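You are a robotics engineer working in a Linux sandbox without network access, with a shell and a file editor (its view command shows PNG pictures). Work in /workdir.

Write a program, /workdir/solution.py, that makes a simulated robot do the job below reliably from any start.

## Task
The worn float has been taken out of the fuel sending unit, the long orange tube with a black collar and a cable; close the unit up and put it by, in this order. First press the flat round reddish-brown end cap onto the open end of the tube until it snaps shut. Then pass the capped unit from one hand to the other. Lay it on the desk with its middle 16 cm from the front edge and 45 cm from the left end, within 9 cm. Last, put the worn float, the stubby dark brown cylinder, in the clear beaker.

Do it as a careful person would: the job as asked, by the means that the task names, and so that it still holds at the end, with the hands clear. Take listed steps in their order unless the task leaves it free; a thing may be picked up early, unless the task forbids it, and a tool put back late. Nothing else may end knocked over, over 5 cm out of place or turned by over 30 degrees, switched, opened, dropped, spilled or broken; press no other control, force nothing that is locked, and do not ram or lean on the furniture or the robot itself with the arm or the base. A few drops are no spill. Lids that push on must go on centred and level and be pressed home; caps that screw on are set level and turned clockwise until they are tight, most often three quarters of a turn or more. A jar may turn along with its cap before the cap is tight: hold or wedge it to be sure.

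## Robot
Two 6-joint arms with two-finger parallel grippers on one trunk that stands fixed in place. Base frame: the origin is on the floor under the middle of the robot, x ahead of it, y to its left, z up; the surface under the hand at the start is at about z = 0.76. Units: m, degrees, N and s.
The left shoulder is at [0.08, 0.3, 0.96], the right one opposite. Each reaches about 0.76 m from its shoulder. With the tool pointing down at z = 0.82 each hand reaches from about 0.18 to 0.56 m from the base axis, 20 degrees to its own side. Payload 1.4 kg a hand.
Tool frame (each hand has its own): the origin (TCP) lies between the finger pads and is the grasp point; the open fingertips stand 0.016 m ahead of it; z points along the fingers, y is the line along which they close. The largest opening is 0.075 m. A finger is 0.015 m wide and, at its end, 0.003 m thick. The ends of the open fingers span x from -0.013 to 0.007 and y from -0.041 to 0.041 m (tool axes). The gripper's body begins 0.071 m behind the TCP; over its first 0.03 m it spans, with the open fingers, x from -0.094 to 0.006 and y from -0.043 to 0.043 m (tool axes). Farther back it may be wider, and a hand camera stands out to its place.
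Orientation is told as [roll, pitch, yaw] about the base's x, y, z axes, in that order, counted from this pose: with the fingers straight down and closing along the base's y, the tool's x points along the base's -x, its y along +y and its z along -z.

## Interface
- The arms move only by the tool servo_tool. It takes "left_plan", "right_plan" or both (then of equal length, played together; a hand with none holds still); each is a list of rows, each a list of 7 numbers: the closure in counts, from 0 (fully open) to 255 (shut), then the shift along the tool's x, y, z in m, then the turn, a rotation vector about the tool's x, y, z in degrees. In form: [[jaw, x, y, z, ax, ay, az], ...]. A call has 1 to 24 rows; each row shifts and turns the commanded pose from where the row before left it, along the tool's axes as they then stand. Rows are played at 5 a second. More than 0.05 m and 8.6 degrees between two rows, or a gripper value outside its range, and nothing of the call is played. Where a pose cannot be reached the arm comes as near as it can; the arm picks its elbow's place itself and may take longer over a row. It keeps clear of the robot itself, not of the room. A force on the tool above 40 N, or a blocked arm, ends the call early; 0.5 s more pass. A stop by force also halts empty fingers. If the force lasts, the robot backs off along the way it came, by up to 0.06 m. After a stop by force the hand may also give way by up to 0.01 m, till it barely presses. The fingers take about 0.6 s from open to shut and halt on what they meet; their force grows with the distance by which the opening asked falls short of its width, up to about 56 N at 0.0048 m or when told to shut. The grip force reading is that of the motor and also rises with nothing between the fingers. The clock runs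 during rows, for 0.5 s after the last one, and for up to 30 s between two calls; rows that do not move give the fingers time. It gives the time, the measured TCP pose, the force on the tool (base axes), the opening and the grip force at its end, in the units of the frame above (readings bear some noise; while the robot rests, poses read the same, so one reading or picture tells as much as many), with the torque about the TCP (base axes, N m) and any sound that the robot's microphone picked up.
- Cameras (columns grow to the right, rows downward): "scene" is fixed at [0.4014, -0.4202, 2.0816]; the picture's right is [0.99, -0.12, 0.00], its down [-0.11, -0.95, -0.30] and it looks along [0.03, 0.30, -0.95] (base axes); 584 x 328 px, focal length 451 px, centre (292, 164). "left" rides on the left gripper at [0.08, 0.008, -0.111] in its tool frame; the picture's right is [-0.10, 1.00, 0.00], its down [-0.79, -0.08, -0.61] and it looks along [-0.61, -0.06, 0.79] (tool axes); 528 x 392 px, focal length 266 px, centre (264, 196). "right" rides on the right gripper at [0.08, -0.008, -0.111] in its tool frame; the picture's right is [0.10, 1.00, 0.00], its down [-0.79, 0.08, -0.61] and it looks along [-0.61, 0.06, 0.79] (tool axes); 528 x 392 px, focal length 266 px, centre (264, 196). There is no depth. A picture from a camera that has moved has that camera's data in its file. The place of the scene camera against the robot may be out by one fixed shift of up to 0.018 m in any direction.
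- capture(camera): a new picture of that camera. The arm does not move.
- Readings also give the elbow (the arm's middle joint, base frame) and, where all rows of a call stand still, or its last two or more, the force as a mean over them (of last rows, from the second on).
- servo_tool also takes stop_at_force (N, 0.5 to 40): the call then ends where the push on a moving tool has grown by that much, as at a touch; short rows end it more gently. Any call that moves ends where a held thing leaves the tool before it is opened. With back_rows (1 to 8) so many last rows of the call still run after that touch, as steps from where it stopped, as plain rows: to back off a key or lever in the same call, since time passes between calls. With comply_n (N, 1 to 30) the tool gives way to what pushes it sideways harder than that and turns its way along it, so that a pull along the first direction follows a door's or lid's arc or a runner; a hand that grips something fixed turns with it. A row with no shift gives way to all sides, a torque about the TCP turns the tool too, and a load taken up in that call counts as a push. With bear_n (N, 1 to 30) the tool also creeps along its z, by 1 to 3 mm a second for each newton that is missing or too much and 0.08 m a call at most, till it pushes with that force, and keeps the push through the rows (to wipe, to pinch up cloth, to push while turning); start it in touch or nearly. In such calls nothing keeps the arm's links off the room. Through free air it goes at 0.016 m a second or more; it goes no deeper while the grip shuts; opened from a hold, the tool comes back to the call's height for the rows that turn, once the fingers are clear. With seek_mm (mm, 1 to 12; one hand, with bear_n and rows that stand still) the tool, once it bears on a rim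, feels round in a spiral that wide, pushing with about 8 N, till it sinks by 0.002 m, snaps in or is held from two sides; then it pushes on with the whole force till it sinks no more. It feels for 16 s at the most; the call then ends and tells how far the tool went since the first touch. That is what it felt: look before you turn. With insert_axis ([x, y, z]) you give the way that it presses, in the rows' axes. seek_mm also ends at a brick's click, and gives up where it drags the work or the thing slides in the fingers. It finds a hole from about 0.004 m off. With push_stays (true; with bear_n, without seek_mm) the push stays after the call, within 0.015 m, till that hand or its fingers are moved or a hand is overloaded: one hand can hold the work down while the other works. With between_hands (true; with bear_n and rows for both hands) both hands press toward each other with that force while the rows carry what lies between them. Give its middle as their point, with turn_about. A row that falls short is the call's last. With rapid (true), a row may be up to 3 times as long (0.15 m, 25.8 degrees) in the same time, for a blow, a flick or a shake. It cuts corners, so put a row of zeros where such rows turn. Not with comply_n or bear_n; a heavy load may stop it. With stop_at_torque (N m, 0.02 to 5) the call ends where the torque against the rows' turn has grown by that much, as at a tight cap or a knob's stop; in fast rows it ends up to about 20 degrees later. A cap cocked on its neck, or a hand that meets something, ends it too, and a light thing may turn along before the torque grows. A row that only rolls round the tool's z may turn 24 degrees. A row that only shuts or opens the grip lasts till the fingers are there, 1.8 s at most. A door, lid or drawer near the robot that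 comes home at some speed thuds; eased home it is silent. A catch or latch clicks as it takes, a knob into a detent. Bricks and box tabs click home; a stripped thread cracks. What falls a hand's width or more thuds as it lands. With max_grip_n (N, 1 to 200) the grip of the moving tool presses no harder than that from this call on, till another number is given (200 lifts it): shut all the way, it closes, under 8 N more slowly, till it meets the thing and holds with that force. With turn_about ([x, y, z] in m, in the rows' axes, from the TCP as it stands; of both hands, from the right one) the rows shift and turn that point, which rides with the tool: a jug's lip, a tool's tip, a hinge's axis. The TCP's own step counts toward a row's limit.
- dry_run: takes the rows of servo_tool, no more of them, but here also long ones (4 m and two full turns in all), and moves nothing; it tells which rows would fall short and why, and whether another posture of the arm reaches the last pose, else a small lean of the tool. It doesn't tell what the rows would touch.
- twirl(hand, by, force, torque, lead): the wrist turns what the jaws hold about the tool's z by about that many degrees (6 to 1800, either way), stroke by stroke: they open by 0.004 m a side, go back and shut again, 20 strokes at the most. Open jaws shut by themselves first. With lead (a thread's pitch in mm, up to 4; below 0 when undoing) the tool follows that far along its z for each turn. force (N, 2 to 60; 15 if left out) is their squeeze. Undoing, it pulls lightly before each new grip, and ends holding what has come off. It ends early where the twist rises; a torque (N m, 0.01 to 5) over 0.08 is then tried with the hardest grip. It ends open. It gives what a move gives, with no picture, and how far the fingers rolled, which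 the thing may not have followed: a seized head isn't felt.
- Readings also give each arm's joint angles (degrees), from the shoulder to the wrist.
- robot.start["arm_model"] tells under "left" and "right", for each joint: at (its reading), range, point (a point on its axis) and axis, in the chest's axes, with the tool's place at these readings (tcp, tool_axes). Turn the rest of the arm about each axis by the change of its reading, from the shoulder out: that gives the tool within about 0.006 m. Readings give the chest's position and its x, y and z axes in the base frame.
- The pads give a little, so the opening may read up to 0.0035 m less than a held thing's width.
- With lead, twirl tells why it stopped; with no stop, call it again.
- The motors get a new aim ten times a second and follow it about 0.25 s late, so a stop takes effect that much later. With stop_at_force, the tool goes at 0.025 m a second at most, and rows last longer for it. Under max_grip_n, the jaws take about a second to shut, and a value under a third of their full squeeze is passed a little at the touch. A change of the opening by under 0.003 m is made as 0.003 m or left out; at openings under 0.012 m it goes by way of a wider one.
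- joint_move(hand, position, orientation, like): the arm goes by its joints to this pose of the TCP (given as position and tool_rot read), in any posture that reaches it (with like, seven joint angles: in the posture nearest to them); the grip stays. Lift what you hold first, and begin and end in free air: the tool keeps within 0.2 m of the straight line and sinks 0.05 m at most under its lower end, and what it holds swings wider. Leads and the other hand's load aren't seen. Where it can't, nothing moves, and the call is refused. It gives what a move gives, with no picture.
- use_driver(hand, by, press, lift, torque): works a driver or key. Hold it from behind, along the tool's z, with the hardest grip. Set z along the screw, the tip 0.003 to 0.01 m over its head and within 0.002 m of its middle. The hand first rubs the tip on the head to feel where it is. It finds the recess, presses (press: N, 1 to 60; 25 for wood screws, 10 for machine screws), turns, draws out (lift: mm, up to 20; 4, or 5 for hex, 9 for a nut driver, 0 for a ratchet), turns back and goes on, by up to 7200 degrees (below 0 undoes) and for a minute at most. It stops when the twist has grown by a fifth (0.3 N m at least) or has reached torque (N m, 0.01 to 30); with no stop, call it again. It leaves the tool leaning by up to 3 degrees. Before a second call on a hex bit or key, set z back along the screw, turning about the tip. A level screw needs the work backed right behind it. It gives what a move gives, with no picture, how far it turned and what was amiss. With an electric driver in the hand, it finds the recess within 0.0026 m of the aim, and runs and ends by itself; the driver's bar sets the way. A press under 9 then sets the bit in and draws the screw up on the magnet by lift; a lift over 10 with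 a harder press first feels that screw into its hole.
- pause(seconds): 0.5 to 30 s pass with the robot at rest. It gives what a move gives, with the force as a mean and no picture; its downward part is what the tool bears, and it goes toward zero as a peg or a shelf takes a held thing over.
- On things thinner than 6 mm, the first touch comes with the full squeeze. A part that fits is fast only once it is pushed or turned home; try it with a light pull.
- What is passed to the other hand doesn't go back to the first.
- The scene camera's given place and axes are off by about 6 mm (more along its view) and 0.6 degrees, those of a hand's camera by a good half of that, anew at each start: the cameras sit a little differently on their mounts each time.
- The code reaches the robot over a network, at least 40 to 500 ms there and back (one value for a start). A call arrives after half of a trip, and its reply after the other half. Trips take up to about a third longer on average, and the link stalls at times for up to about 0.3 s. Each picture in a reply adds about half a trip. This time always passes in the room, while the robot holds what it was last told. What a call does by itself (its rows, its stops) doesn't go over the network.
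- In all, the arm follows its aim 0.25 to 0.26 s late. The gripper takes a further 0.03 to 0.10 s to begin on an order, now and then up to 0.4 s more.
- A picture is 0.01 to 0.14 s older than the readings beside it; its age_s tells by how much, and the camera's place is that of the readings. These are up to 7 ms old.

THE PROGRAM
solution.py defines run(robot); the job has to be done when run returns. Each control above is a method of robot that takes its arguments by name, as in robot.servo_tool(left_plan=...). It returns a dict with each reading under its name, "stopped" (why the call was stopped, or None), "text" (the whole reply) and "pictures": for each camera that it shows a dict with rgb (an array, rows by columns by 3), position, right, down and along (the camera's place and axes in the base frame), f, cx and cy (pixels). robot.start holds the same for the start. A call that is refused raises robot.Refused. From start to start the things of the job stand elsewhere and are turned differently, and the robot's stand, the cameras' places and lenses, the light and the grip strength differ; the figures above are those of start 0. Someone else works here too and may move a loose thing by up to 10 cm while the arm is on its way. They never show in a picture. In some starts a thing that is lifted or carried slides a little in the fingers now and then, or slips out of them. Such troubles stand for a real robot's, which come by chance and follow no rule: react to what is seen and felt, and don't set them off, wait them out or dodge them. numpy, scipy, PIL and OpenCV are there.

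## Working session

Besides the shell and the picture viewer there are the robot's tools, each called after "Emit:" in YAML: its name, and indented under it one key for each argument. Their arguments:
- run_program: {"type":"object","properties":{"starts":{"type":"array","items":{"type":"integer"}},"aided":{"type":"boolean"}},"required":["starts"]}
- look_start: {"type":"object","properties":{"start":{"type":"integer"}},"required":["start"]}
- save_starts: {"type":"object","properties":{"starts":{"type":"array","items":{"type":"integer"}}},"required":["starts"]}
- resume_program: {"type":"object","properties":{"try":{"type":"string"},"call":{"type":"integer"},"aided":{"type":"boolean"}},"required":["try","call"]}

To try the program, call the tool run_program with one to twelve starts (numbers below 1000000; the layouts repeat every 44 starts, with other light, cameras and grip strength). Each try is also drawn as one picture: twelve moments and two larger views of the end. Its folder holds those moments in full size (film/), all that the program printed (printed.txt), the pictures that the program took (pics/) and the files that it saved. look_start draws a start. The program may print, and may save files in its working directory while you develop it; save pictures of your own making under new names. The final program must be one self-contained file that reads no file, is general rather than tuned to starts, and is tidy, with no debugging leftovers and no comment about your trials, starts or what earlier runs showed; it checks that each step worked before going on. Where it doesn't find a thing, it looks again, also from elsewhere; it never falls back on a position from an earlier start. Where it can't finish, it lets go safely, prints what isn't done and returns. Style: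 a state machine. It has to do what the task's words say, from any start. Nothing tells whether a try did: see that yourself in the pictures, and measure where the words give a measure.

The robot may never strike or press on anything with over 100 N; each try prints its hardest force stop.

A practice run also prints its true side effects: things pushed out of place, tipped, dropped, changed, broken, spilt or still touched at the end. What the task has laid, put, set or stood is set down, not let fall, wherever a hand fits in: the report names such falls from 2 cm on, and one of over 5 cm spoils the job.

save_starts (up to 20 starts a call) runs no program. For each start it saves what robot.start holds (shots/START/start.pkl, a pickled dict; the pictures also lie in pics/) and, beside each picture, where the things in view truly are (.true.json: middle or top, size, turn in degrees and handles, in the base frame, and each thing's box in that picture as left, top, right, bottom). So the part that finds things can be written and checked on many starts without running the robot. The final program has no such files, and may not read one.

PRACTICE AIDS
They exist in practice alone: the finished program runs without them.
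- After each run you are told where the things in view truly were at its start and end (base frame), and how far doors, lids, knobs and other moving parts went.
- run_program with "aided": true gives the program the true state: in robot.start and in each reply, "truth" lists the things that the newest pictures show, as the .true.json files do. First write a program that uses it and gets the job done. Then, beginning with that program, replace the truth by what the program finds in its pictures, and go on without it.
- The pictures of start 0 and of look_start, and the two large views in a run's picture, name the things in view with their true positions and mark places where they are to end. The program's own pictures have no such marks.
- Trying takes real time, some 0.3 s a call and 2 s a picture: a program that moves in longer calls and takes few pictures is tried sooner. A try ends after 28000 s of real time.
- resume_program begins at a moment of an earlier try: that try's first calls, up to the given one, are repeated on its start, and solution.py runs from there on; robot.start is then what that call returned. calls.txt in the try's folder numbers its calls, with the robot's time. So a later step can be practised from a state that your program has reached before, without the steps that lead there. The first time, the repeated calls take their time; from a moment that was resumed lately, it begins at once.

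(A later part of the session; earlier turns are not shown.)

View /workdir/v/sc0.png

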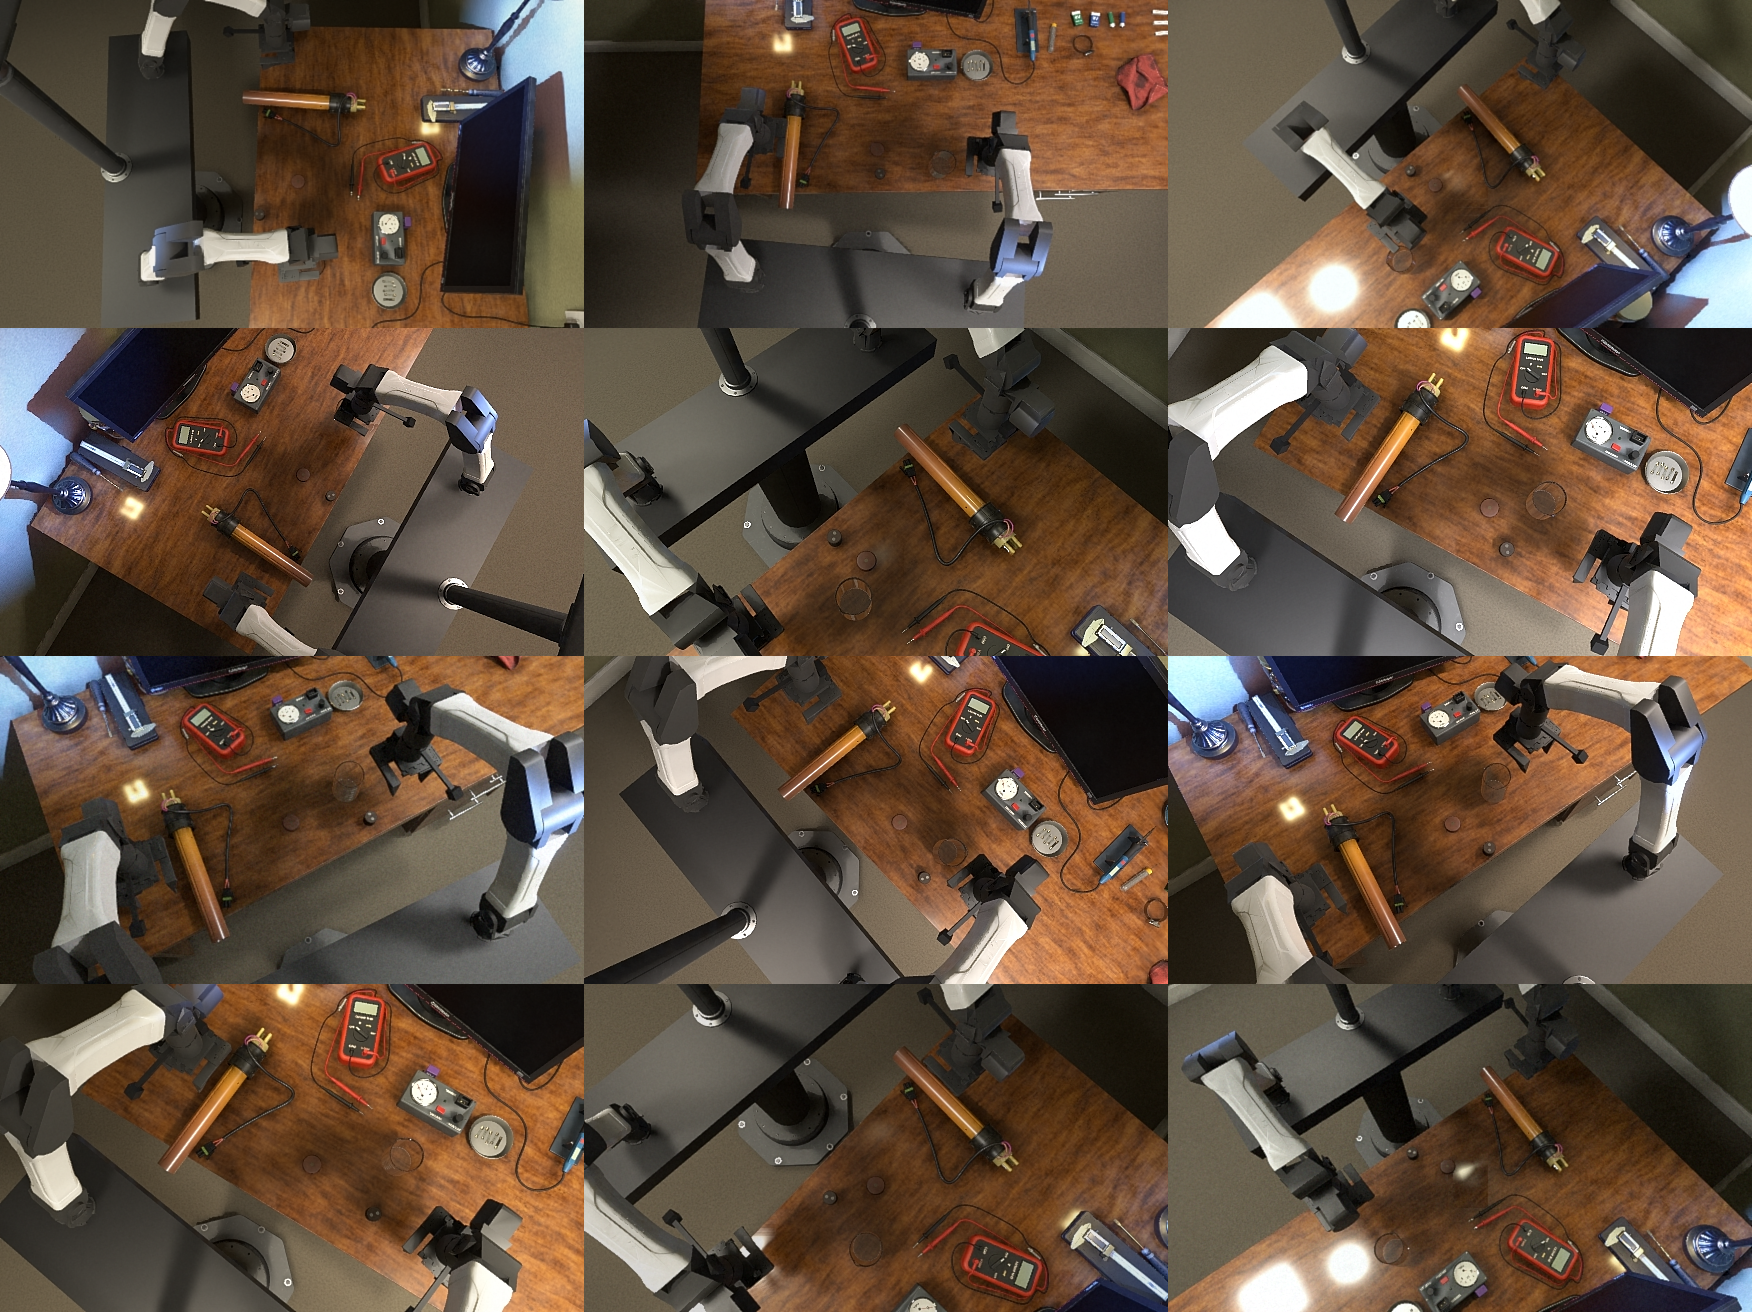

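View /workdir/v/sc1.png

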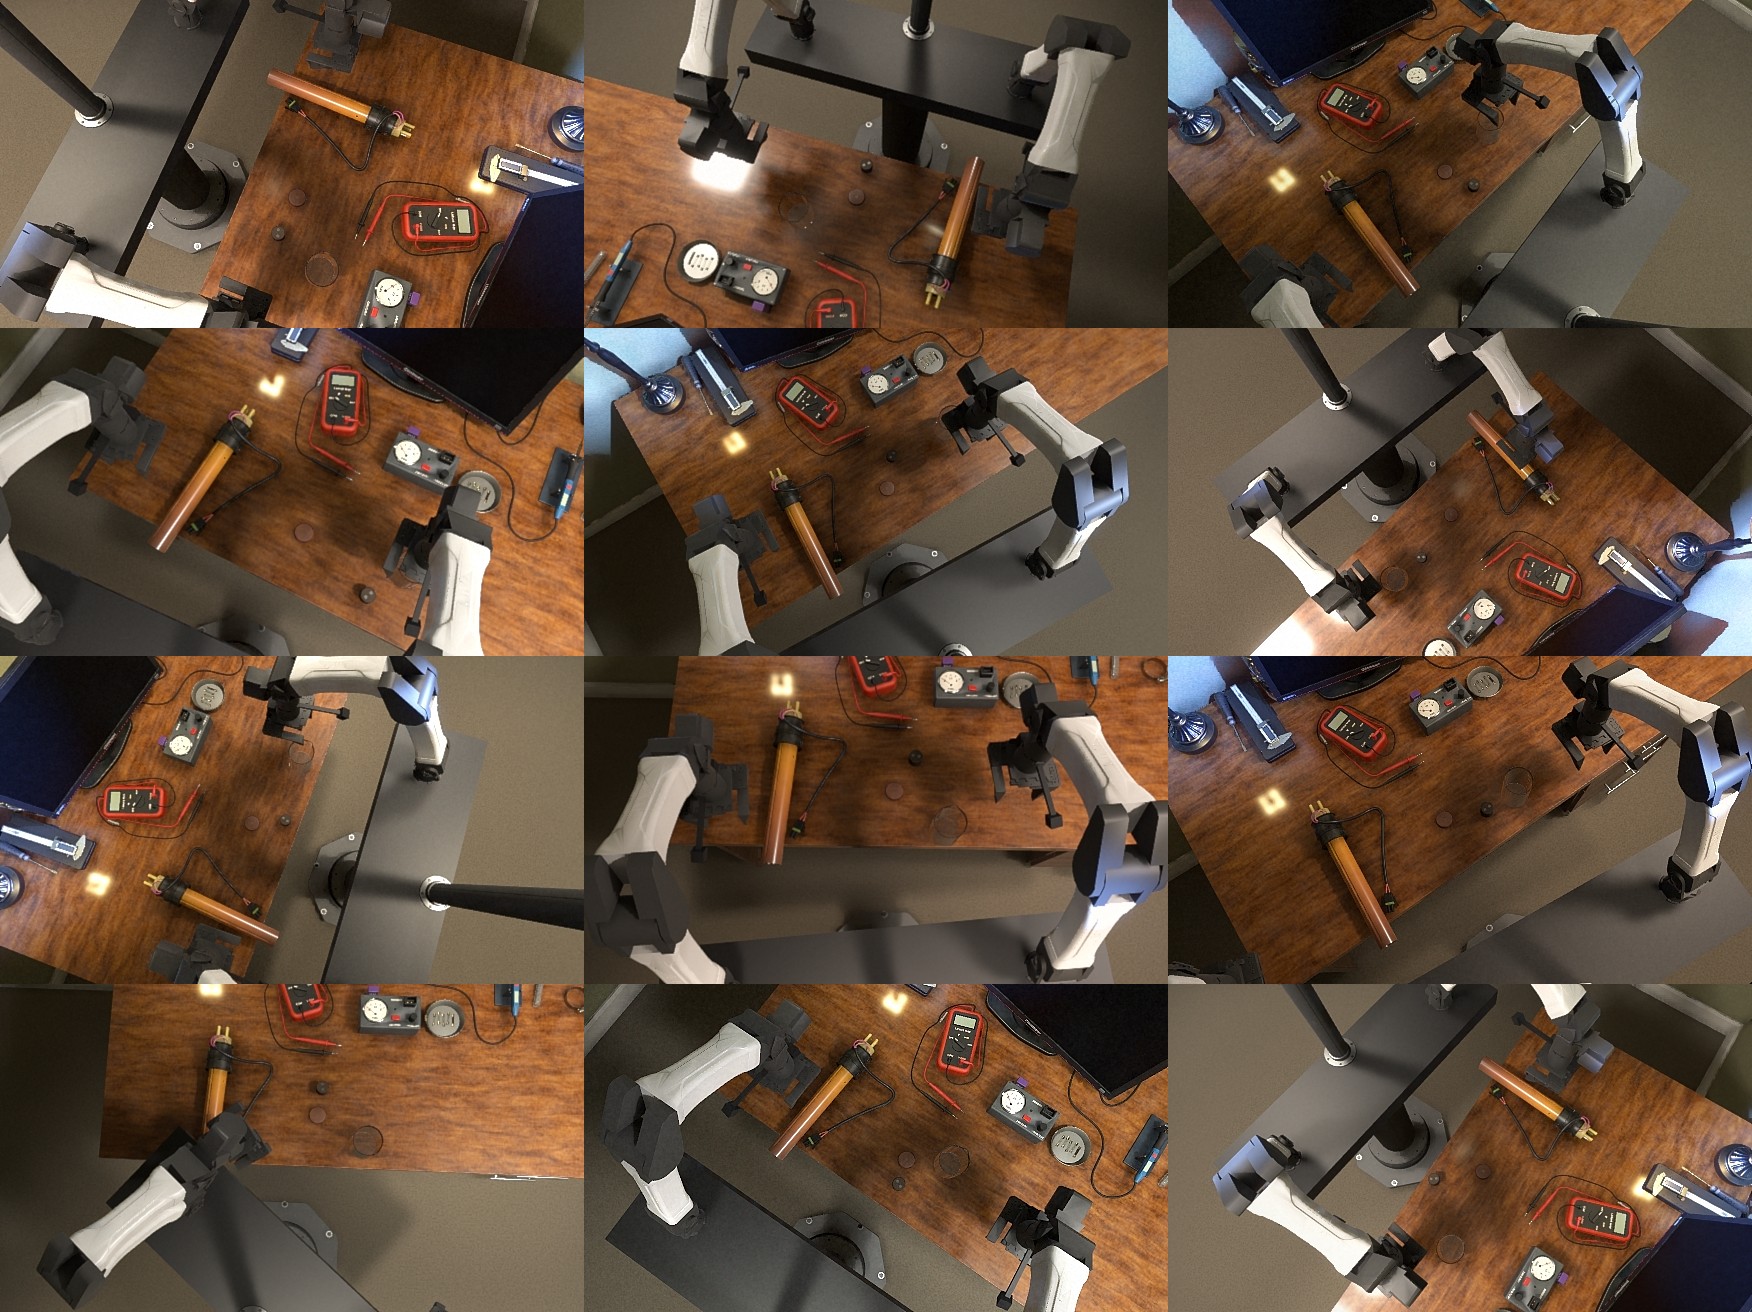

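```bash
cd /workdir; python3 - <<'E'
from PIL import Image
W=Image.new('RGB',(528*4,392*3))
for i,s in enumerate([1,10,17,20,21,27]):
    for j,c in enumerate(['left','right']):
        k=i*2+j
        W.paste(Image.open(f'/workdir/shots/{s}/pics/000_{c}.png'),((k%4)*528,(k//4)*392))
W.save(f'/workdir/v/h0.png')
E
```

```text
(no output)
```

View /workdir/v/h0.png

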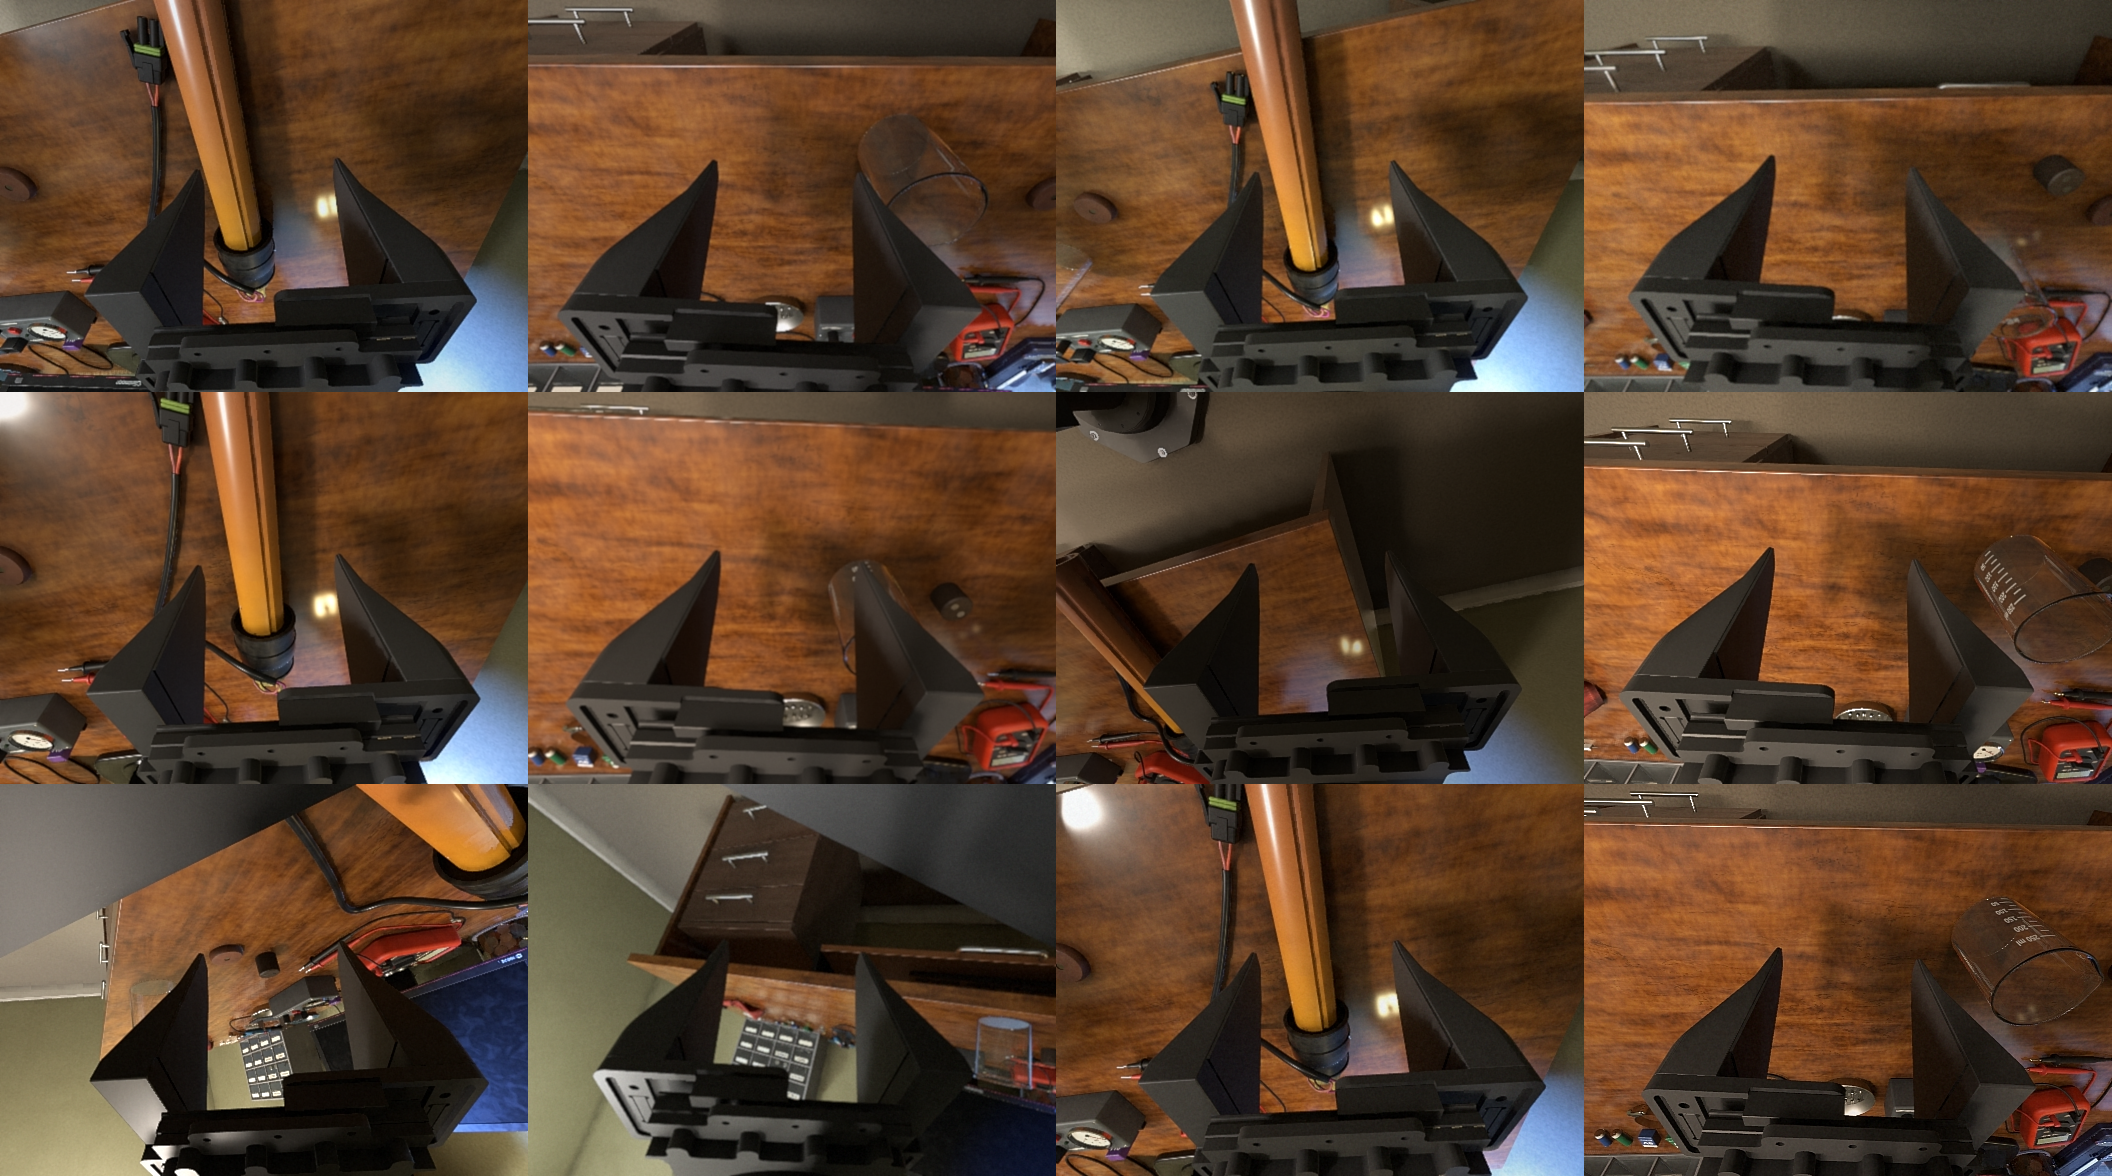

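```bash
cd /workdir; cat > dev/table2.py <<'E'
import json,pickle,numpy as np
np.set_printoptions(precision=3,suppress=True,linewidth=200)
names=set()
for s in range(48):
    T={}
    for c in('scene','left','right'):
        for t in json.load(open(f'shots/{s}/pics/000_{c}.true.json'))['things']: T.setdefault(t['name'],t)
    names|=set(T)
    d=pickle.load(open(f'shots/{s}/start.pkl','rb'))
    out=''
    if 'desk front' in T:
        D=T['desk front']; a=np.radians(D['yaw']); r=np.array([np.cos(a),np.sin(a)]); f=np.array([-r[1],r[0]])
        o=np.array(D['top'][:2])-0.75*r-0.12*f
        for n in ('fuel sending unit','sender end cap','old sender float','lab beaker'):
            if n in T:
                p=np.array(T[n]['centre'][:2])-o; out+=f' {np.array([p@r,p@f])}'
        out+=f' goal {o+0.45*r+0.16*f}'
    print(s,d['left_position'],d['left_tool_rot'],d['right_position'],d['right_tool_rot'],out, d['pictures']['scene']['position'], d['pictures']['scene']['f'],d['pictures']['left']['f'])
print(names)
E
python3 dev/table2.py
```

```text
0 [0.3968, 0.3032, 0.885] [0.4, 0.0, 0.0] [0.3963, -0.303, 0.8841] [-0.4, 0.2, 0.1]  [0.243 0.13 ] [0.5   0.119] [0.607 0.008] [0.749 0.159] goal [ 0.514 -0.022] [ 0.401 -0.42   2.082] 450.6 265.6
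1 [0.3958, 0.3004, 0.888] [-0.4, 0.2, 0.0] [0.3937, -0.2999, 0.8842] [-0.4, 0.8, 0.5]  [0.244 0.135] [0.501 0.12 ] [0.508 0.044] [0.688 0.064] goal [0.499 0.055] [ 0.2   -0.018  2.104] 450.6 265.6
2 [0.3934, 0.302, 0.8887] [0.2, 1.0, -0.1] [0.3965, -0.2991, 0.8841] [-0.3, 0.1, 0.6]  [0.243 0.13 ] [0.5   0.119] [0.529 0.036] [0.719 0.228] goal [ 0.452 -0.09 ] [ 0.691 -0.35   2.091] 450.6 265.6
3 [0.398, 0.3016, 0.8857] [0.4, -0.2, -0.1] [0.3973, -0.3006, 0.8844] [0.4, -0.2, 0.0]  [0.419 0.1   2.148] 450.6 265.6
4 [0.3941, 0.2995, 0.8883] [0.4, 0.6, -0.6] [0.3968, -0.3005, 0.8846] [0.4, 0.0, 0.1]  [0.243 0.133] [0.5  0.12] [0.518 0.038] [0.579 0.171] goal [0.489 0.016] [ 0.64  -0.187  1.71 ] 450.6 265.6
5 [0.396, 0.3028, 0.8869] [0.4, 0.2, -0.1] [0.3982, -0.301, 0.8848] [0.4, -0.3, -0.1]  [0.244 0.131] [0.5   0.118] [0.576 0.054] [0.6   0.181] goal [0.482 0.005] [ 0.292 -0.055  1.73 ] 439.1 265.6
6 [0.3981, 0.2978, 0.8847] [-0.2, -0.4, -0.6] [0.3969, -0.303, 0.8843] [-0.4, 0.0, 0.0]  [0.243 0.132] [0.5   0.119] [0.678 0.033] [0.666 0.134] goal [0.504 0.011] [0.168 0.091 1.691] 390.8 265.6
7 [0.398, 0.2992, 0.8849] [0.3, -0.2, -0.6] [0.3966, -0.3029, 0.8842] [-0.3, 0.1, -0.1]  [0.243 0.138] [0.501 0.122] [0.652 0.063] [0.647 0.155] goal [ 0.45 -0.02] [ 0.322 -0.071  1.733] 359.0 265.6
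8 [0.3979, 0.2989, 0.8856] [-0.3, -0.3, -0.3] [0.3967, -0.2995, 0.8843] [-0.3, 0.1, 0.6]  [0.242 0.13 ] [0.5   0.118] [0.537 0.008] [0.644 0.134] goal [ 0.479 -0.019] [0.159 0.141 1.703] 380.3 265.6
9 [0.3968, 0.3009, 0.8857] [-0.5, 0.0, 0.1] [0.3932, -0.3, 0.8843] [-0.3, 0.9, 0.5]  [0.243 0.134] [0.5  0.12] [0.671 0.093] [0.658 0.227] goal [0.464 0.045] [ 0.296 -0.064  1.761] 450.6 265.6
10 [0.3936, 0.301, 0.889] [-0.3, 0.9, 0.1] [0.3969, -0.3015, 0.8845] [0.2, 0.0, 0.0]  [0.243 0.134] [0.5   0.121] [0.593 0.063] [0.619 0.202] goal [0.531 0.064] [ 0.548 -0.035  1.782] 434.1 265.6
11 [0.3927, 0.2989, 0.8926] [0.2, 1.0, -0.6] [0.3983, -0.2997, 0.8846] [-0.4, -0.3, 0.6]  [0.243 0.134] [0.5  0.12] [0.558 0.033] [0.743 0.226] goal [0.525 0.014] [ 0.747 -0.199  1.712] 356.5 265.6
12 [0.3959, 0.3028, 0.8874] [0.4, 0.3, 0.0] [0.3973, -0.3007, 0.8846] [0.3, -0.1, 0.1]  [0.244 0.134] [0.5  0.12] [0.597 0.11 ] [0.64  0.229] goal [0.5   0.033] [ 0.521 -0.218  1.74 ] 416.9 265.6
13 [0.3938, 0.3014, 0.8866] [-0.4, 0.7, 0.2] [0.3967, -0.2998, 0.8844] [-0.4, 0.0, 0.5]  [0.243 0.131] [0.501 0.118] [0.5   0.033] [0.62  0.208] goal [0.482 0.032] [0.7   0.116 1.716] 390.8 265.6
14 [0.3972, 0.3035, 0.8847] [0.4, -0.1, 0.1] [0.3986, -0.2993, 0.8842] [-0.3, -0.4, 0.6]  [0.243 0.13 ] [0.5   0.118] [0.528 0.033] [0.669 0.119] goal [ 0.49  -0.059] [0.197 0.136 1.747] 375.1 265.6
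15 [0.3962, 0.3032, 0.8863] [0.4, 0.1, 0.1] [0.3971, -0.3031, 0.8843] [-0.4, 0.0, -0.1]  [0.242 0.137] [0.5   0.122] [0.679 0.055] [0.733 0.138] goal [ 0.479 -0.028] [ 0.217 -0.147  1.751] 450.6 265.6
16 [0.3966, 0.302, 0.885] [0.5, 0.1, -0.1] [0.3977, -0.303, 0.8843] [-0.3, -0.2, 0.0]  [0.243 0.131] [0.499 0.118] [0.559 0.189] [0.736 0.179] goal [ 0.455 -0.009] [0.31  0.029 1.758] 357.6 265.6
17 [0.3977, 0.3022, 0.886] [0.2, -0.2, 0.0] [0.3977, -0.3037, 0.8846] [-0.5, -0.3, 0.0]  [0.242 0.134] [0.5   0.121] [0.653 0.149] [0.749 0.14 ] goal [0.473 0.086] [ 0.627 -0.094  2.122] 450.6 265.6
18 [0.3941, 0.2993, 0.8872] [0.4, 0.7, -0.6] [0.3985, -0.3034, 0.8844] [-0.4, -0.4, 0.0]  [0.244 0.131] [0.501 0.118] [0.541 0.032] [0.721 0.052] goal [0.514 0.011] [0.319 0.075 1.807] 370.6 265.6
19 [0.3973, 0.2976, 0.8856] [-0.5, -0.1, -0.4] [0.398, -0.2995, 0.8843] [-0.3, -0.3, 0.5]  [0.243 0.132] [0.5   0.119] [0.549 0.198] [0.616 0.027] goal [ 0.516 -0.014] [0.166 0.021 1.743] 441.2 265.6
20 [0.2562, 0.5959, 0.8836] [0.3, 0.7, 0.1] [0.3974, -0.3028, 0.8847] [-0.3, -0.1, -0.1]  [0.13  0.174 1.831] 450.6 265.6
21 [0.2402, 0.3121, 0.8729] [11.9, -37.5, -19.0] [0.2409, -0.3126, 0.8739] [-12.4, -37.5, 19.8]  [0.242 0.132] [0.5   0.118] [0.509 0.185] [0.617 0.047] goal [0.413 0.286] [0.237 0.129 1.877] 450.6 265.6
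22 [0.3967, 0.2994, 0.8859] [0.5, 0.0, -0.6] [0.3934, -0.3031, 0.8844] [-0.4, 0.8, 0.0]  [0.244 0.135] [0.5   0.121] [0.518 0.059] [0.592 0.171] goal [0.491 0.027] [ 0.299 -0.032  1.758] 405.1 265.6
23 [0.3965, 0.3001, 0.8849] [-0.6, 0.1, 0.0] [0.397, -0.2998, 0.8843] [-0.4, 0.0, 0.5]  [0.243 0.129] [0.5   0.118] [0.597 0.018] [0.718 0.162] goal [0.495 0.066] [ 0.526 -0.166  1.761] 366.0 265.6
24 [0.3931, 0.3007, 0.8908] [-0.5, 0.8, 0.0] [0.3969, -0.3006, 0.8844] [-0.4, 0.1, 0.4]  [0.243 0.137] [0.5   0.121] [0.59  0.012] [0.756 0.18 ] goal [0.476 0.05 ] [0.634 0.119 1.752] 347.6 265.6
25 [0.3981, 0.3018, 0.8846] [0.4, -0.3, -0.3] [0.3965, -0.3002, 0.8844] [-0.4, 0.1, 0.5]  [0.322 0.105 1.784] 335.8 265.6
26 [0.3986, 0.2976, 0.8948] [-0.4, -0.1, -0.5] [0.3974, -0.2995, 0.8843] [-0.3, -0.2, 0.6]  [0.243 0.134] [0.5  0.12] [0.645 0.018] [0.72  0.229] goal [0.495 0.045] [0.348 0.051 1.772] 348.4 265.6
27 [0.3983, 0.2998, 0.8859] [0.1, -0.4, -0.4] [0.3971, -0.3005, 0.8847] [0.4, -0.1, 0.0]  [0.243 0.135] [0.5   0.121] [0.505 0.034] [0.676 0.076] goal [0.476 0.077] [0.665 0.106 1.726] 336.1 265.6
28 [0.3977, 0.2972, 0.8848] [-0.4, -0.2, -0.7] [0.3975, -0.2998, 0.8845] [-0.4, -0.1, 0.5]  [0.243 0.136] [0.5   0.121] [0.616 0.077] [0.691 0.129] goal [ 0.465 -0.004] [0.597 0.164 1.73 ] 322.7 265.6
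29 [0.3988, 0.3034, 0.8856] [0.4, -0.5, 0.0] [0.3942, -0.3029, 0.8847] [-0.4, 0.6, -0.1]  [0.244 0.137] [0.5   0.122] [0.596 0.045] [0.756 0.223] goal [ 0.48  -0.073] [ 0.406 -0.304  1.779] 351.4 265.6
30 [0.3964, 0.301, 0.8879] [-0.3, 0.2, 0.0] [0.3961, -0.3026, 0.8843] [-0.4, 0.2, 0.1]  [0.243 0.138] [0.5   0.123] [0.589 0.019] [0.63  0.134] goal [ 0.52  -0.005] [ 0.296 -0.025  1.718] 450.6 265.6
31 [0.3982, 0.3034, 0.8852] [0.5, -0.3, 0.1] [0.3965, -0.3032, 0.884] [-0.3, 0.0, 0.0]  [0.244 0.138] [0.5   0.123] [0.58  0.168] [0.725 0.21 ] goal [ 0.518 -0.013] [0.321 0.248 1.714] 299.1 265.6
32 [0.3971, 0.2987, 0.8852] [0.4, -0.1, -0.7] [0.3973, -0.3002, 0.8842] [-0.3, 0.0, 0.4]  [0.243 0.139] [0.566 0.066] [0.664 0.194] goal [0.444 0.047] [ 0.133 -0.133  1.724] 444.7 265.6
33 [0.3971, 0.2998, 0.8847] [0.4, -0.1, -0.6] [0.3973, -0.2999, 0.8845] [-0.3, -0.1, 0.5]  [0.244 0.137] [0.5   0.122] [0.543 0.01 ] [0.709 0.154] goal [0.446 0.004] [ 0.179 -0.006  1.759] 450.6 265.6
34 [0.3987, 0.297, 0.8854] [-0.4, -0.4, -0.5] [0.3957, -0.3002, 0.8843] [-0.4, 0.2, 0.5]  [0.242 0.137] [0.499 0.122] [0.507 0.067] [0.735 0.18 ] goal [ 0.467 -0.023] [ 0.125 -0.027  1.73 ] 450.6 265.6
35 [0.3963, 0.2991, 0.8851] [0.4, 0.2, -0.6] [0.3966, -0.303, 0.8847] [-0.4, 0.1, 0.0]  [0.243 0.136] [0.5   0.121] [0.573 0.035] [0.667 0.088] goal [ 0.492 -0.015] [0.135 0.026 1.724] 450.6 265.6
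36 [0.3985, 0.2983, 0.8857] [0.0, -0.4, -0.5] [0.3982, -0.3013, 0.8843] [-0.3, -0.3, 0.2]  [0.243 0.134] [0.501 0.12 ] [0.623 0.016] [0.739 0.236] goal [0.467 0.014] [0.293 0.079 1.763] 307.5 265.6
37 [0.3968, 0.3005, 0.8855] [-0.6, 0.1, 0.1] [0.3972, -0.2991, 0.8844] [-0.3, -0.1, 0.6]  [0.243 0.133] [0.5  0.12] [0.617 0.018] [0.655 0.19 ] goal [ 0.514 -0.076] [ 0.663 -0.158  1.728] 450.6 265.6
38 [0.3981, 0.3, 0.8856] [-0.2, -0.4, -0.3] [0.3982, -0.3008, 0.8847] [0.4, -0.3, 0.0]  [0.243 0.131] [0.5   0.118] [0.571 0.132] [0.673 0.103] goal [0.54  0.028] [0.633 0.12  1.729] 321.5 265.6
39 [0.3988, 0.2971, 0.8851] [-0.6, -0.5, -0.6] [0.3965, -0.3025, 0.8843] [-0.4, 0.1, 0.0]  [0.243 0.13 ] [0.5   0.119] [0.552 0.002] [0.575 0.122] goal [ 0.484 -0.025] [0.286 0.197 1.692] 371.7 265.6
40 [0.396, 0.3009, 0.8879] [-0.5, 0.2, 0.0] [0.3971, -0.3004, 0.8846] [-0.3, 0.0, 0.4]  [0.242 0.131] [0.5   0.119] [0.656 0.056] [0.691 0.145] goal [0.539 0.028] [0.303 0.022 1.734] 450.6 265.6
41 [0.3963, 0.2986, 0.8852] [-0.2, 0.1, -0.4] [0.3991, -0.3014, 0.8844] [-0.3, -0.5, 0.2]  [0.243 0.133] [0.5  0.12] [0.544 0.028] [0.732 0.1  ] goal [0.525 0.009] [0.243 0.089 1.773] 450.6 265.6
42 [0.3973, 0.3028, 0.885] [0.4, -0.2, 0.0] [0.3991, -0.3, 0.8846] [-0.3, -0.5, 0.6]  [0.244 0.136] [0.501 0.121] [0.563 0.027] [0.677 0.025] goal [0.456 0.022] [0.268 0.018 1.798] 430.8 265.6
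43 [0.3976, 0.2995, 0.885] [0.2, -0.2, -0.6] [0.3927, -0.2999, 0.884] [-0.5, 0.9, 0.4]  [0.243 0.129] [0.5   0.118] [0.537 0.042] [0.604 0.145] goal [0.445 0.008] [0.158 0.004 1.716] 450.6 265.6
44 [0.3967, 0.2999, 0.8847] [0.5, 0.0, -0.6] [0.3961, -0.3031, 0.8841] [-0.4, 0.2, 0.1]  [0.243 0.13 ] [0.5   0.119] [0.607 0.008] [0.749 0.159] goal [ 0.514 -0.022] [ 0.207 -0.023  1.755] 450.6 265.6
45 [0.3948, 0.2974, 0.8874] [-0.4, 0.5, -0.5] [0.3937, -0.3027, 0.8844] [-0.4, 0.7, 0.0]  [0.244 0.135] [0.501 0.12 ] [0.508 0.044] [0.688 0.064] goal [0.499 0.055] [ 0.52  -0.079  1.763] 450.6 265.6
46 [0.3942, 0.303, 0.8899] [0.2, 0.7, 0.0] [0.3968, -0.2992, 0.8844] [-0.3, 0.1, 0.6]  [0.243 0.13 ] [0.5   0.119] [0.529 0.036] [0.719 0.228] goal [ 0.452 -0.09 ] [ 0.558 -0.44   2.089] 450.6 265.6
47 [0.3977, 0.3027, 0.886] [0.4, -0.2, 0.1] [0.3975, -0.3032, 0.8846] [-0.4, -0.2, 0.0]  [0.18  0.015 1.756] 450.6 265.6
{'multimeter', 'soldering iron', 'keyboard', 'sender connector', 'old sender float', 'fifteen amp fuse', 'fuel sending unit', 'fuel gauge tester', 'smoked five amp fuse', 'sender end cap', 'multimeter dial', 'connector latch', 'one amp fuse', 'lab beaker', 'sender cable', 'keyboard tray', 'test lead', 'test probe', 'tester battery', 'black lead plug', 'fuse dish', 'desk front', 'five amp fuse', 'tester switch', 'red lead plug', 'fuse holder cap'}
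```

Emit:
look_start:
  start: 21

```text
clock: 0.0
left_position: [0.2402, 0.3121, 0.8729]
left_tool_rot: [11.9, -37.5, -19.0]
left_contact_force: [-1.6, 1.0, -0.6]
left_torque: [0.01, 0.0, -0.02]
left_grip_width: 0.075
left_finger_force: 0.1
left_joint angles: [-0.3, -51.9, 0.0, 164.0, 28.8, 89.9, -15.2]
left_elbow: [-0.128, 0.299, 1.1229]
right_position: [0.2409, -0.3126, 0.8739]
right_tool_rot: [-12.4, -37.5, 19.8]
right_contact_force: [-0.5, -1.1, 0.0]
right_torque: [-0.02, 0.03, 0.01]
right_grip_width: 0.075
right_finger_force: 0.1
right_joint angles: [-0.3, -51.9, 0.0, 163.9, 28.9, 89.8, -15.9]
right_elbow: [-0.1281, -0.299, 1.1229]
chest position: [-0.0007, -0.0019, 0.9601]
chest axes: [[1.0, 0.0, 0.0011], [0.0, 1.0, 0.002], [-0.0011, -0.002, 1.0]]
pictures: runs/004_start21/pics/000_scene.png, runs/004_start21/pics/000_right.png, runs/004_start21/pics/000_left.png
```

View /workdir/runs/004_start21/pics/000_scene.png

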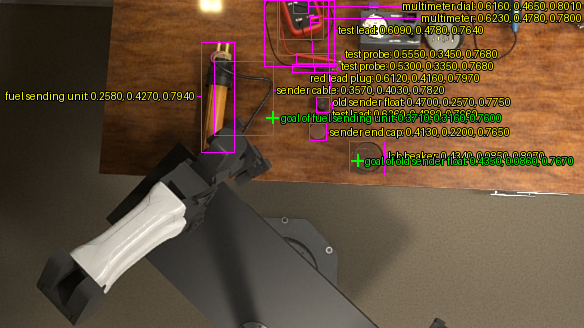

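```bash
cd /workdir; python3 - <<'E'
import json
seen=set()
for s in range(44):
    for c in('scene','left','right'):
        for t in json.load(open(f'shots/{s}/pics/000_{c}.true.json'))['things']:
            if t['name'] not in seen or (s==1 and c=='scene'):
                seen.add(t['name']); print(s,t)
E
python3 - <<'E'
from PIL import Image
a=Image.open('/workdir/shots/4/pics/000_scene.png').crop((230,80,460,300)).resize((920,880),Image.BICUBIC)
b=Image.open('/workdir/shots/5/pics/000_scene.png').crop((160,30,410,250)).resize((1000,880),Image.BICUBIC)
W=Image.new('RGB',(1920,880));W.paste(a,(0,0));W.paste(b,(920,0));W.save('/workdir/v/z.png')
E
```

```text
0 {'name': 'fuel sending unit', 'centre': [0.51, 0.187, 0.794], 'size': [0.077, 0.069, 0.383], 'yaw': -166.0, 'tilt': 93, 'foot_top_z': [0.744, 0.844], 'box': [243, 90, 366, 114]}
0 {'name': 'desk front', 'top': [0.438, -0.315, 0.76], 'size': [1.5, 0.24], 'yaw': -97.0}
0 {'name': 'old sender float', 'centre': [0.344, -0.159, 0.775], 'size': [0.032, 0.032, 0.03], 'yaw': 79.0, 'tilt': 0, 'foot_top_z': [0.76, 0.79], 'box': [254, 209, 265, 221]}
0 {'name': 'lab beaker', 'centre': [0.477, -0.319, 0.807], 'size': [0.075, 0.071, 0.095], 'yaw': -64.0, 'tilt': 0, 'foot_top_z': [0.76, 0.855], 'box': [299, 260, 325, 274]}
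0 {'name': 'sender connector', 'centre': [0.409, 0.159, 0.767], 'size': [0.022, 0.015, 0.07], 'yaw': 60.0, 'tilt': 90, 'foot_top_z': [0.76, 0.775], 'box': [262, 108, 282, 120]}
0 {'name': 'connector latch', 'centre': [0.391, 0.151, 0.767], 'handles': [[0.38, 0.153, 0.767]], 'moves': 'turns', 'axis': [0.0, 0.0, 1.0], 'pivot': [0.402, 0.149, 0.767], 'now': -0.0, 'shut_open': [0.0, 14.0]}
0 {'name': 'sender end cap', 'centre': [0.467, -0.067, 0.765], 'size': [0.045, 0.045, 0.01], 'yaw': -97.0, 'tilt': 0, 'foot_top_z': [0.76, 0.77], 'box': [291, 174, 305, 189]}
0 {'name': 'sender cable', 'centre': [0.561, 0.098, 0.782], 'corners': [[0.603, 0.04, 0.764], [0.639, 0.168, 0.838], [0.437, 0.143, 0.764], [0.437, 0.143, 0.764]], 'top_z': 0.839, 'box': [282, 95, 348, 147]}
0 {'name': 'fuse holder cap', 'centre': [0.682, -0.315, 0.821], 'size': [0.017, 0.017, 0.02], 'yaw': -97.0, 'tilt': 0, 'foot_top_z': [0.811, 0.831], 'box': [381, 252, 388, 259]}
0 {'name': 'tester switch', 'centre': [0.686, -0.275, 0.814], 'moves': 'turns', 'axis': [-0.99, 0.12, 0.0], 'pivot': [0.687, -0.274, 0.812], 'now': -10.0, 'shut_open': [-10.0, 10.0], 'box': [381, 237, 386, 245]}
0 {'name': 'fuel gauge tester', 'centre': [0.716, -0.267, 0.795], 'size': [0.15, 0.106, 0.07], 'yaw': -97.0, 'tilt': 0, 'foot_top_z': [0.76, 0.83], 'box': [371, 211, 408, 266]}
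0 {'name': 'fuse dish', 'centre': [0.689, -0.41, 0.77], 'size': [0.1, 0.098, 0.019], 'yaw': -97.0, 'tilt': 0, 'foot_top_z': [0.76, 0.779], 'box': [372, 273, 407, 310]}
0 {'name': 'smoked five amp fuse', 'centre': [0.686, -0.432, 0.767], 'size': [0.006, 0.006, 0.032], 'yaw': -97.0, 'tilt': 90, 'foot_top_z': [0.763, 0.771], 'box': [383, 298, 395, 301]}
0 {'name': 'test probe', 'centre': [0.631, -0.074, 0.768], 'size': [0.017, 0.017, 0.121], 'yaw': 101.0, 'tilt': 87, 'foot_top_z': [0.756, 0.779], 'box': [349, 160, 355, 197]}
0 {'name': 'tester battery', 'centre': [0.764, -0.227, 0.796], 'size': [0.026, 0.017, 0.046], 'yaw': -97.0, 'tilt': 0, 'foot_top_z': [0.774, 0.819], 'box': [403, 217, 411, 228]}
1 {'name': 'fuel sending unit', 'centre': [0.453, 0.257, 0.794], 'size': [0.077, 0.069, 0.383], 'yaw': -153.0, 'tilt': 93, 'foot_top_z': [0.744, 0.844], 'box': [194, 81, 222, 209]}
1 {'name': 'desk front', 'top': [0.491, -0.248, 0.76], 'size': [1.5, 0.24], 'yaw': -84.0}
1 {'name': 'old sender float', 'centre': [0.39, -0.015, 0.775], 'size': [0.032, 0.032, 0.03], 'yaw': 118.0, 'tilt': 0, 'foot_top_z': [0.76, 0.79], 'box': [291, 168, 302, 180]}
1 {'name': 'lab beaker', 'centre': [0.429, -0.192, 0.807], 'size': [0.075, 0.071, 0.095], 'yaw': -131.0, 'tilt': 0, 'foot_top_z': [0.76, 0.855], 'box': [344, 150, 373, 178]}
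1 {'name': 'sender connector', 'centre': [0.36, 0.208, 0.767], 'size': [0.022, 0.015, 0.07], 'yaw': 73.0, 'tilt': 90, 'foot_top_z': [0.76, 0.775], 'box': [213, 167, 226, 189]}
1 {'name': 'connector latch', 'centre': [0.344, 0.197, 0.767], 'handles': [[0.333, 0.196, 0.767]], 'moves': 'turns', 'axis': [0.0, 0.0, 1.0], 'pivot': [0.356, 0.197, 0.767], 'now': -0.0, 'shut_open': [0.0, 14.0]}
1 {'name': 'sender cable', 'centre': [0.522, 0.181, 0.782], 'corners': [[0.575, 0.134, 0.764], [0.582, 0.267, 0.838], [0.391, 0.198, 0.764], [0.391, 0.198, 0.764]], 'top_z': 0.839, 'box': [205, 97, 256, 168]}
1 {'name': 'sender end cap', 'centre': [0.465, 0.0, 0.765], 'size': [0.045, 0.045, 0.01], 'yaw': -84.0, 'tilt': 0, 'foot_top_z': [0.76, 0.77], 'box': [286, 142, 301, 157]}
1 {'name': 'keyboard tray', 'centre': [0.567, -0.12, 0.648], 'handles': [[0.371, -0.14, 0.648]], 'moves': 'slides', 'axis': [-0.99, -0.1, 0.0], 'now': 0.0, 'shut_open': [0.0, 0.28]}
1 {'name': 'fuse holder cap', 'centre': [0.729, -0.196, 0.821], 'size': [0.017, 0.017, 0.02], 'yaw': -84.0, 'tilt': 0, 'foot_top_z': [0.811, 0.831], 'box': [363, 62, 369, 70]}
1 {'name': 'tester switch', 'centre': [0.725, -0.155, 0.814], 'moves': 'turns', 'axis': [-0.99, -0.1, 0.0], 'pivot': [0.724, -0.155, 0.812], 'now': -10.0, 'shut_open': [-10.0, 10.0]}
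1 {'name': 'test probe', 'centre': [0.627, 0.029, 0.768], 'size': [0.017, 0.017, 0.121], 'yaw': 114.0, 'tilt': 87, 'foot_top_z': [0.756, 0.779], 'box': [269, 95, 303, 100]}
1 {'name': 'one amp fuse', 'centre': [0.754, -0.261, 0.767], 'size': [0.006, 0.006, 0.032], 'yaw': -89.0, 'tilt': 90, 'foot_top_z': [0.763, 0.771]}
1 {'name': 'fuse dish', 'centre': [0.756, -0.286, 0.77], 'size': [0.1, 0.098, 0.019], 'yaw': -84.0, 'tilt': 0, 'foot_top_z': [0.76, 0.779], 'box': [377, 50, 410, 81]}
1 {'name': 'one amp fuse', 'centre': [0.759, -0.273, 0.767], 'size': [0.006, 0.006, 0.032], 'yaw': -84.0, 'tilt': 90, 'foot_top_z': [0.763, 0.771]}
1 {'name': 'test probe', 'centre': [0.653, 0.023, 0.768], 'size': [0.017, 0.017, 0.121], 'yaw': 109.0, 'tilt': 87, 'foot_top_z': [0.756, 0.779], 'box': [272, 86, 310, 93]}
2 {'name': 'black lead plug', 'centre': [0.67, -0.109, 0.797], 'size': [0.01, 0.022, 0.032], 'yaw': -76.0, 'tilt': 0, 'foot_top_z': [0.781, 0.813]}
2 {'name': 'multimeter dial', 'centre': [0.723, -0.111, 0.801], 'handles': [[0.723, -0.111, 0.806]], 'moves': 'turns', 'axis': [0.0, 0.0, -1.0], 'pivot': [0.723, -0.111, 0.8], 'now': 0.0, 'shut_open': [0.0, 135.0], 'box': [348, 242, 361, 255]}
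3 {'name': 'red lead plug', 'centre': [0.771, -0.066, 0.797], 'size': [0.022, 0.009, 0.032], 'yaw': -69.0, 'tilt': 0, 'foot_top_z': [0.781, 0.813]}
9 {'name': 'five amp fuse', 'centre': [0.727, -0.29, 0.767], 'size': [0.006, 0.006, 0.032], 'yaw': -78.0, 'tilt': 90, 'foot_top_z': [0.763, 0.771]}
17 {'name': 'fifteen amp fuse', 'centre': [0.729, -0.268, 0.767], 'size': [0.006, 0.006, 0.032], 'yaw': -90.0, 'tilt': 90, 'foot_top_z': [0.763, 0.771]}
21 {'name': 'keyboard', 'centre': [0.483, 0.215, 0.669], 'size': [0.44, 0.135, 0.026], 'yaw': -49.0, 'tilt': 0, 'foot_top_z': [0.656, 0.682]}
21 {'name': 'test lead', 'centre': [0.609, 0.478, 0.764], 'corners': [[0.714, 0.532, 0.762], [0.623, 0.582, 0.762], [0.485, 0.397, 0.764], [0.635, 0.376, 0.762]], 'top_z': 0.808, 'box': [264, 0, 334, 66]}
21 {'name': 'multimeter', 'centre': [0.623, 0.478, 0.78], 'size': [0.088, 0.168, 0.04], 'yaw': -30.0, 'tilt': 0, 'foot_top_z': [0.76, 0.8], 'box': [279, 0, 323, 39]}
42 {'name': 'soldering iron', 'centre': [0.767, -0.522, 0.8], 'size': [0.213, 0.022, 0.023], 'yaw': -2.0, 'tilt': 2, 'foot_top_z': [0.784, 0.815]}
```

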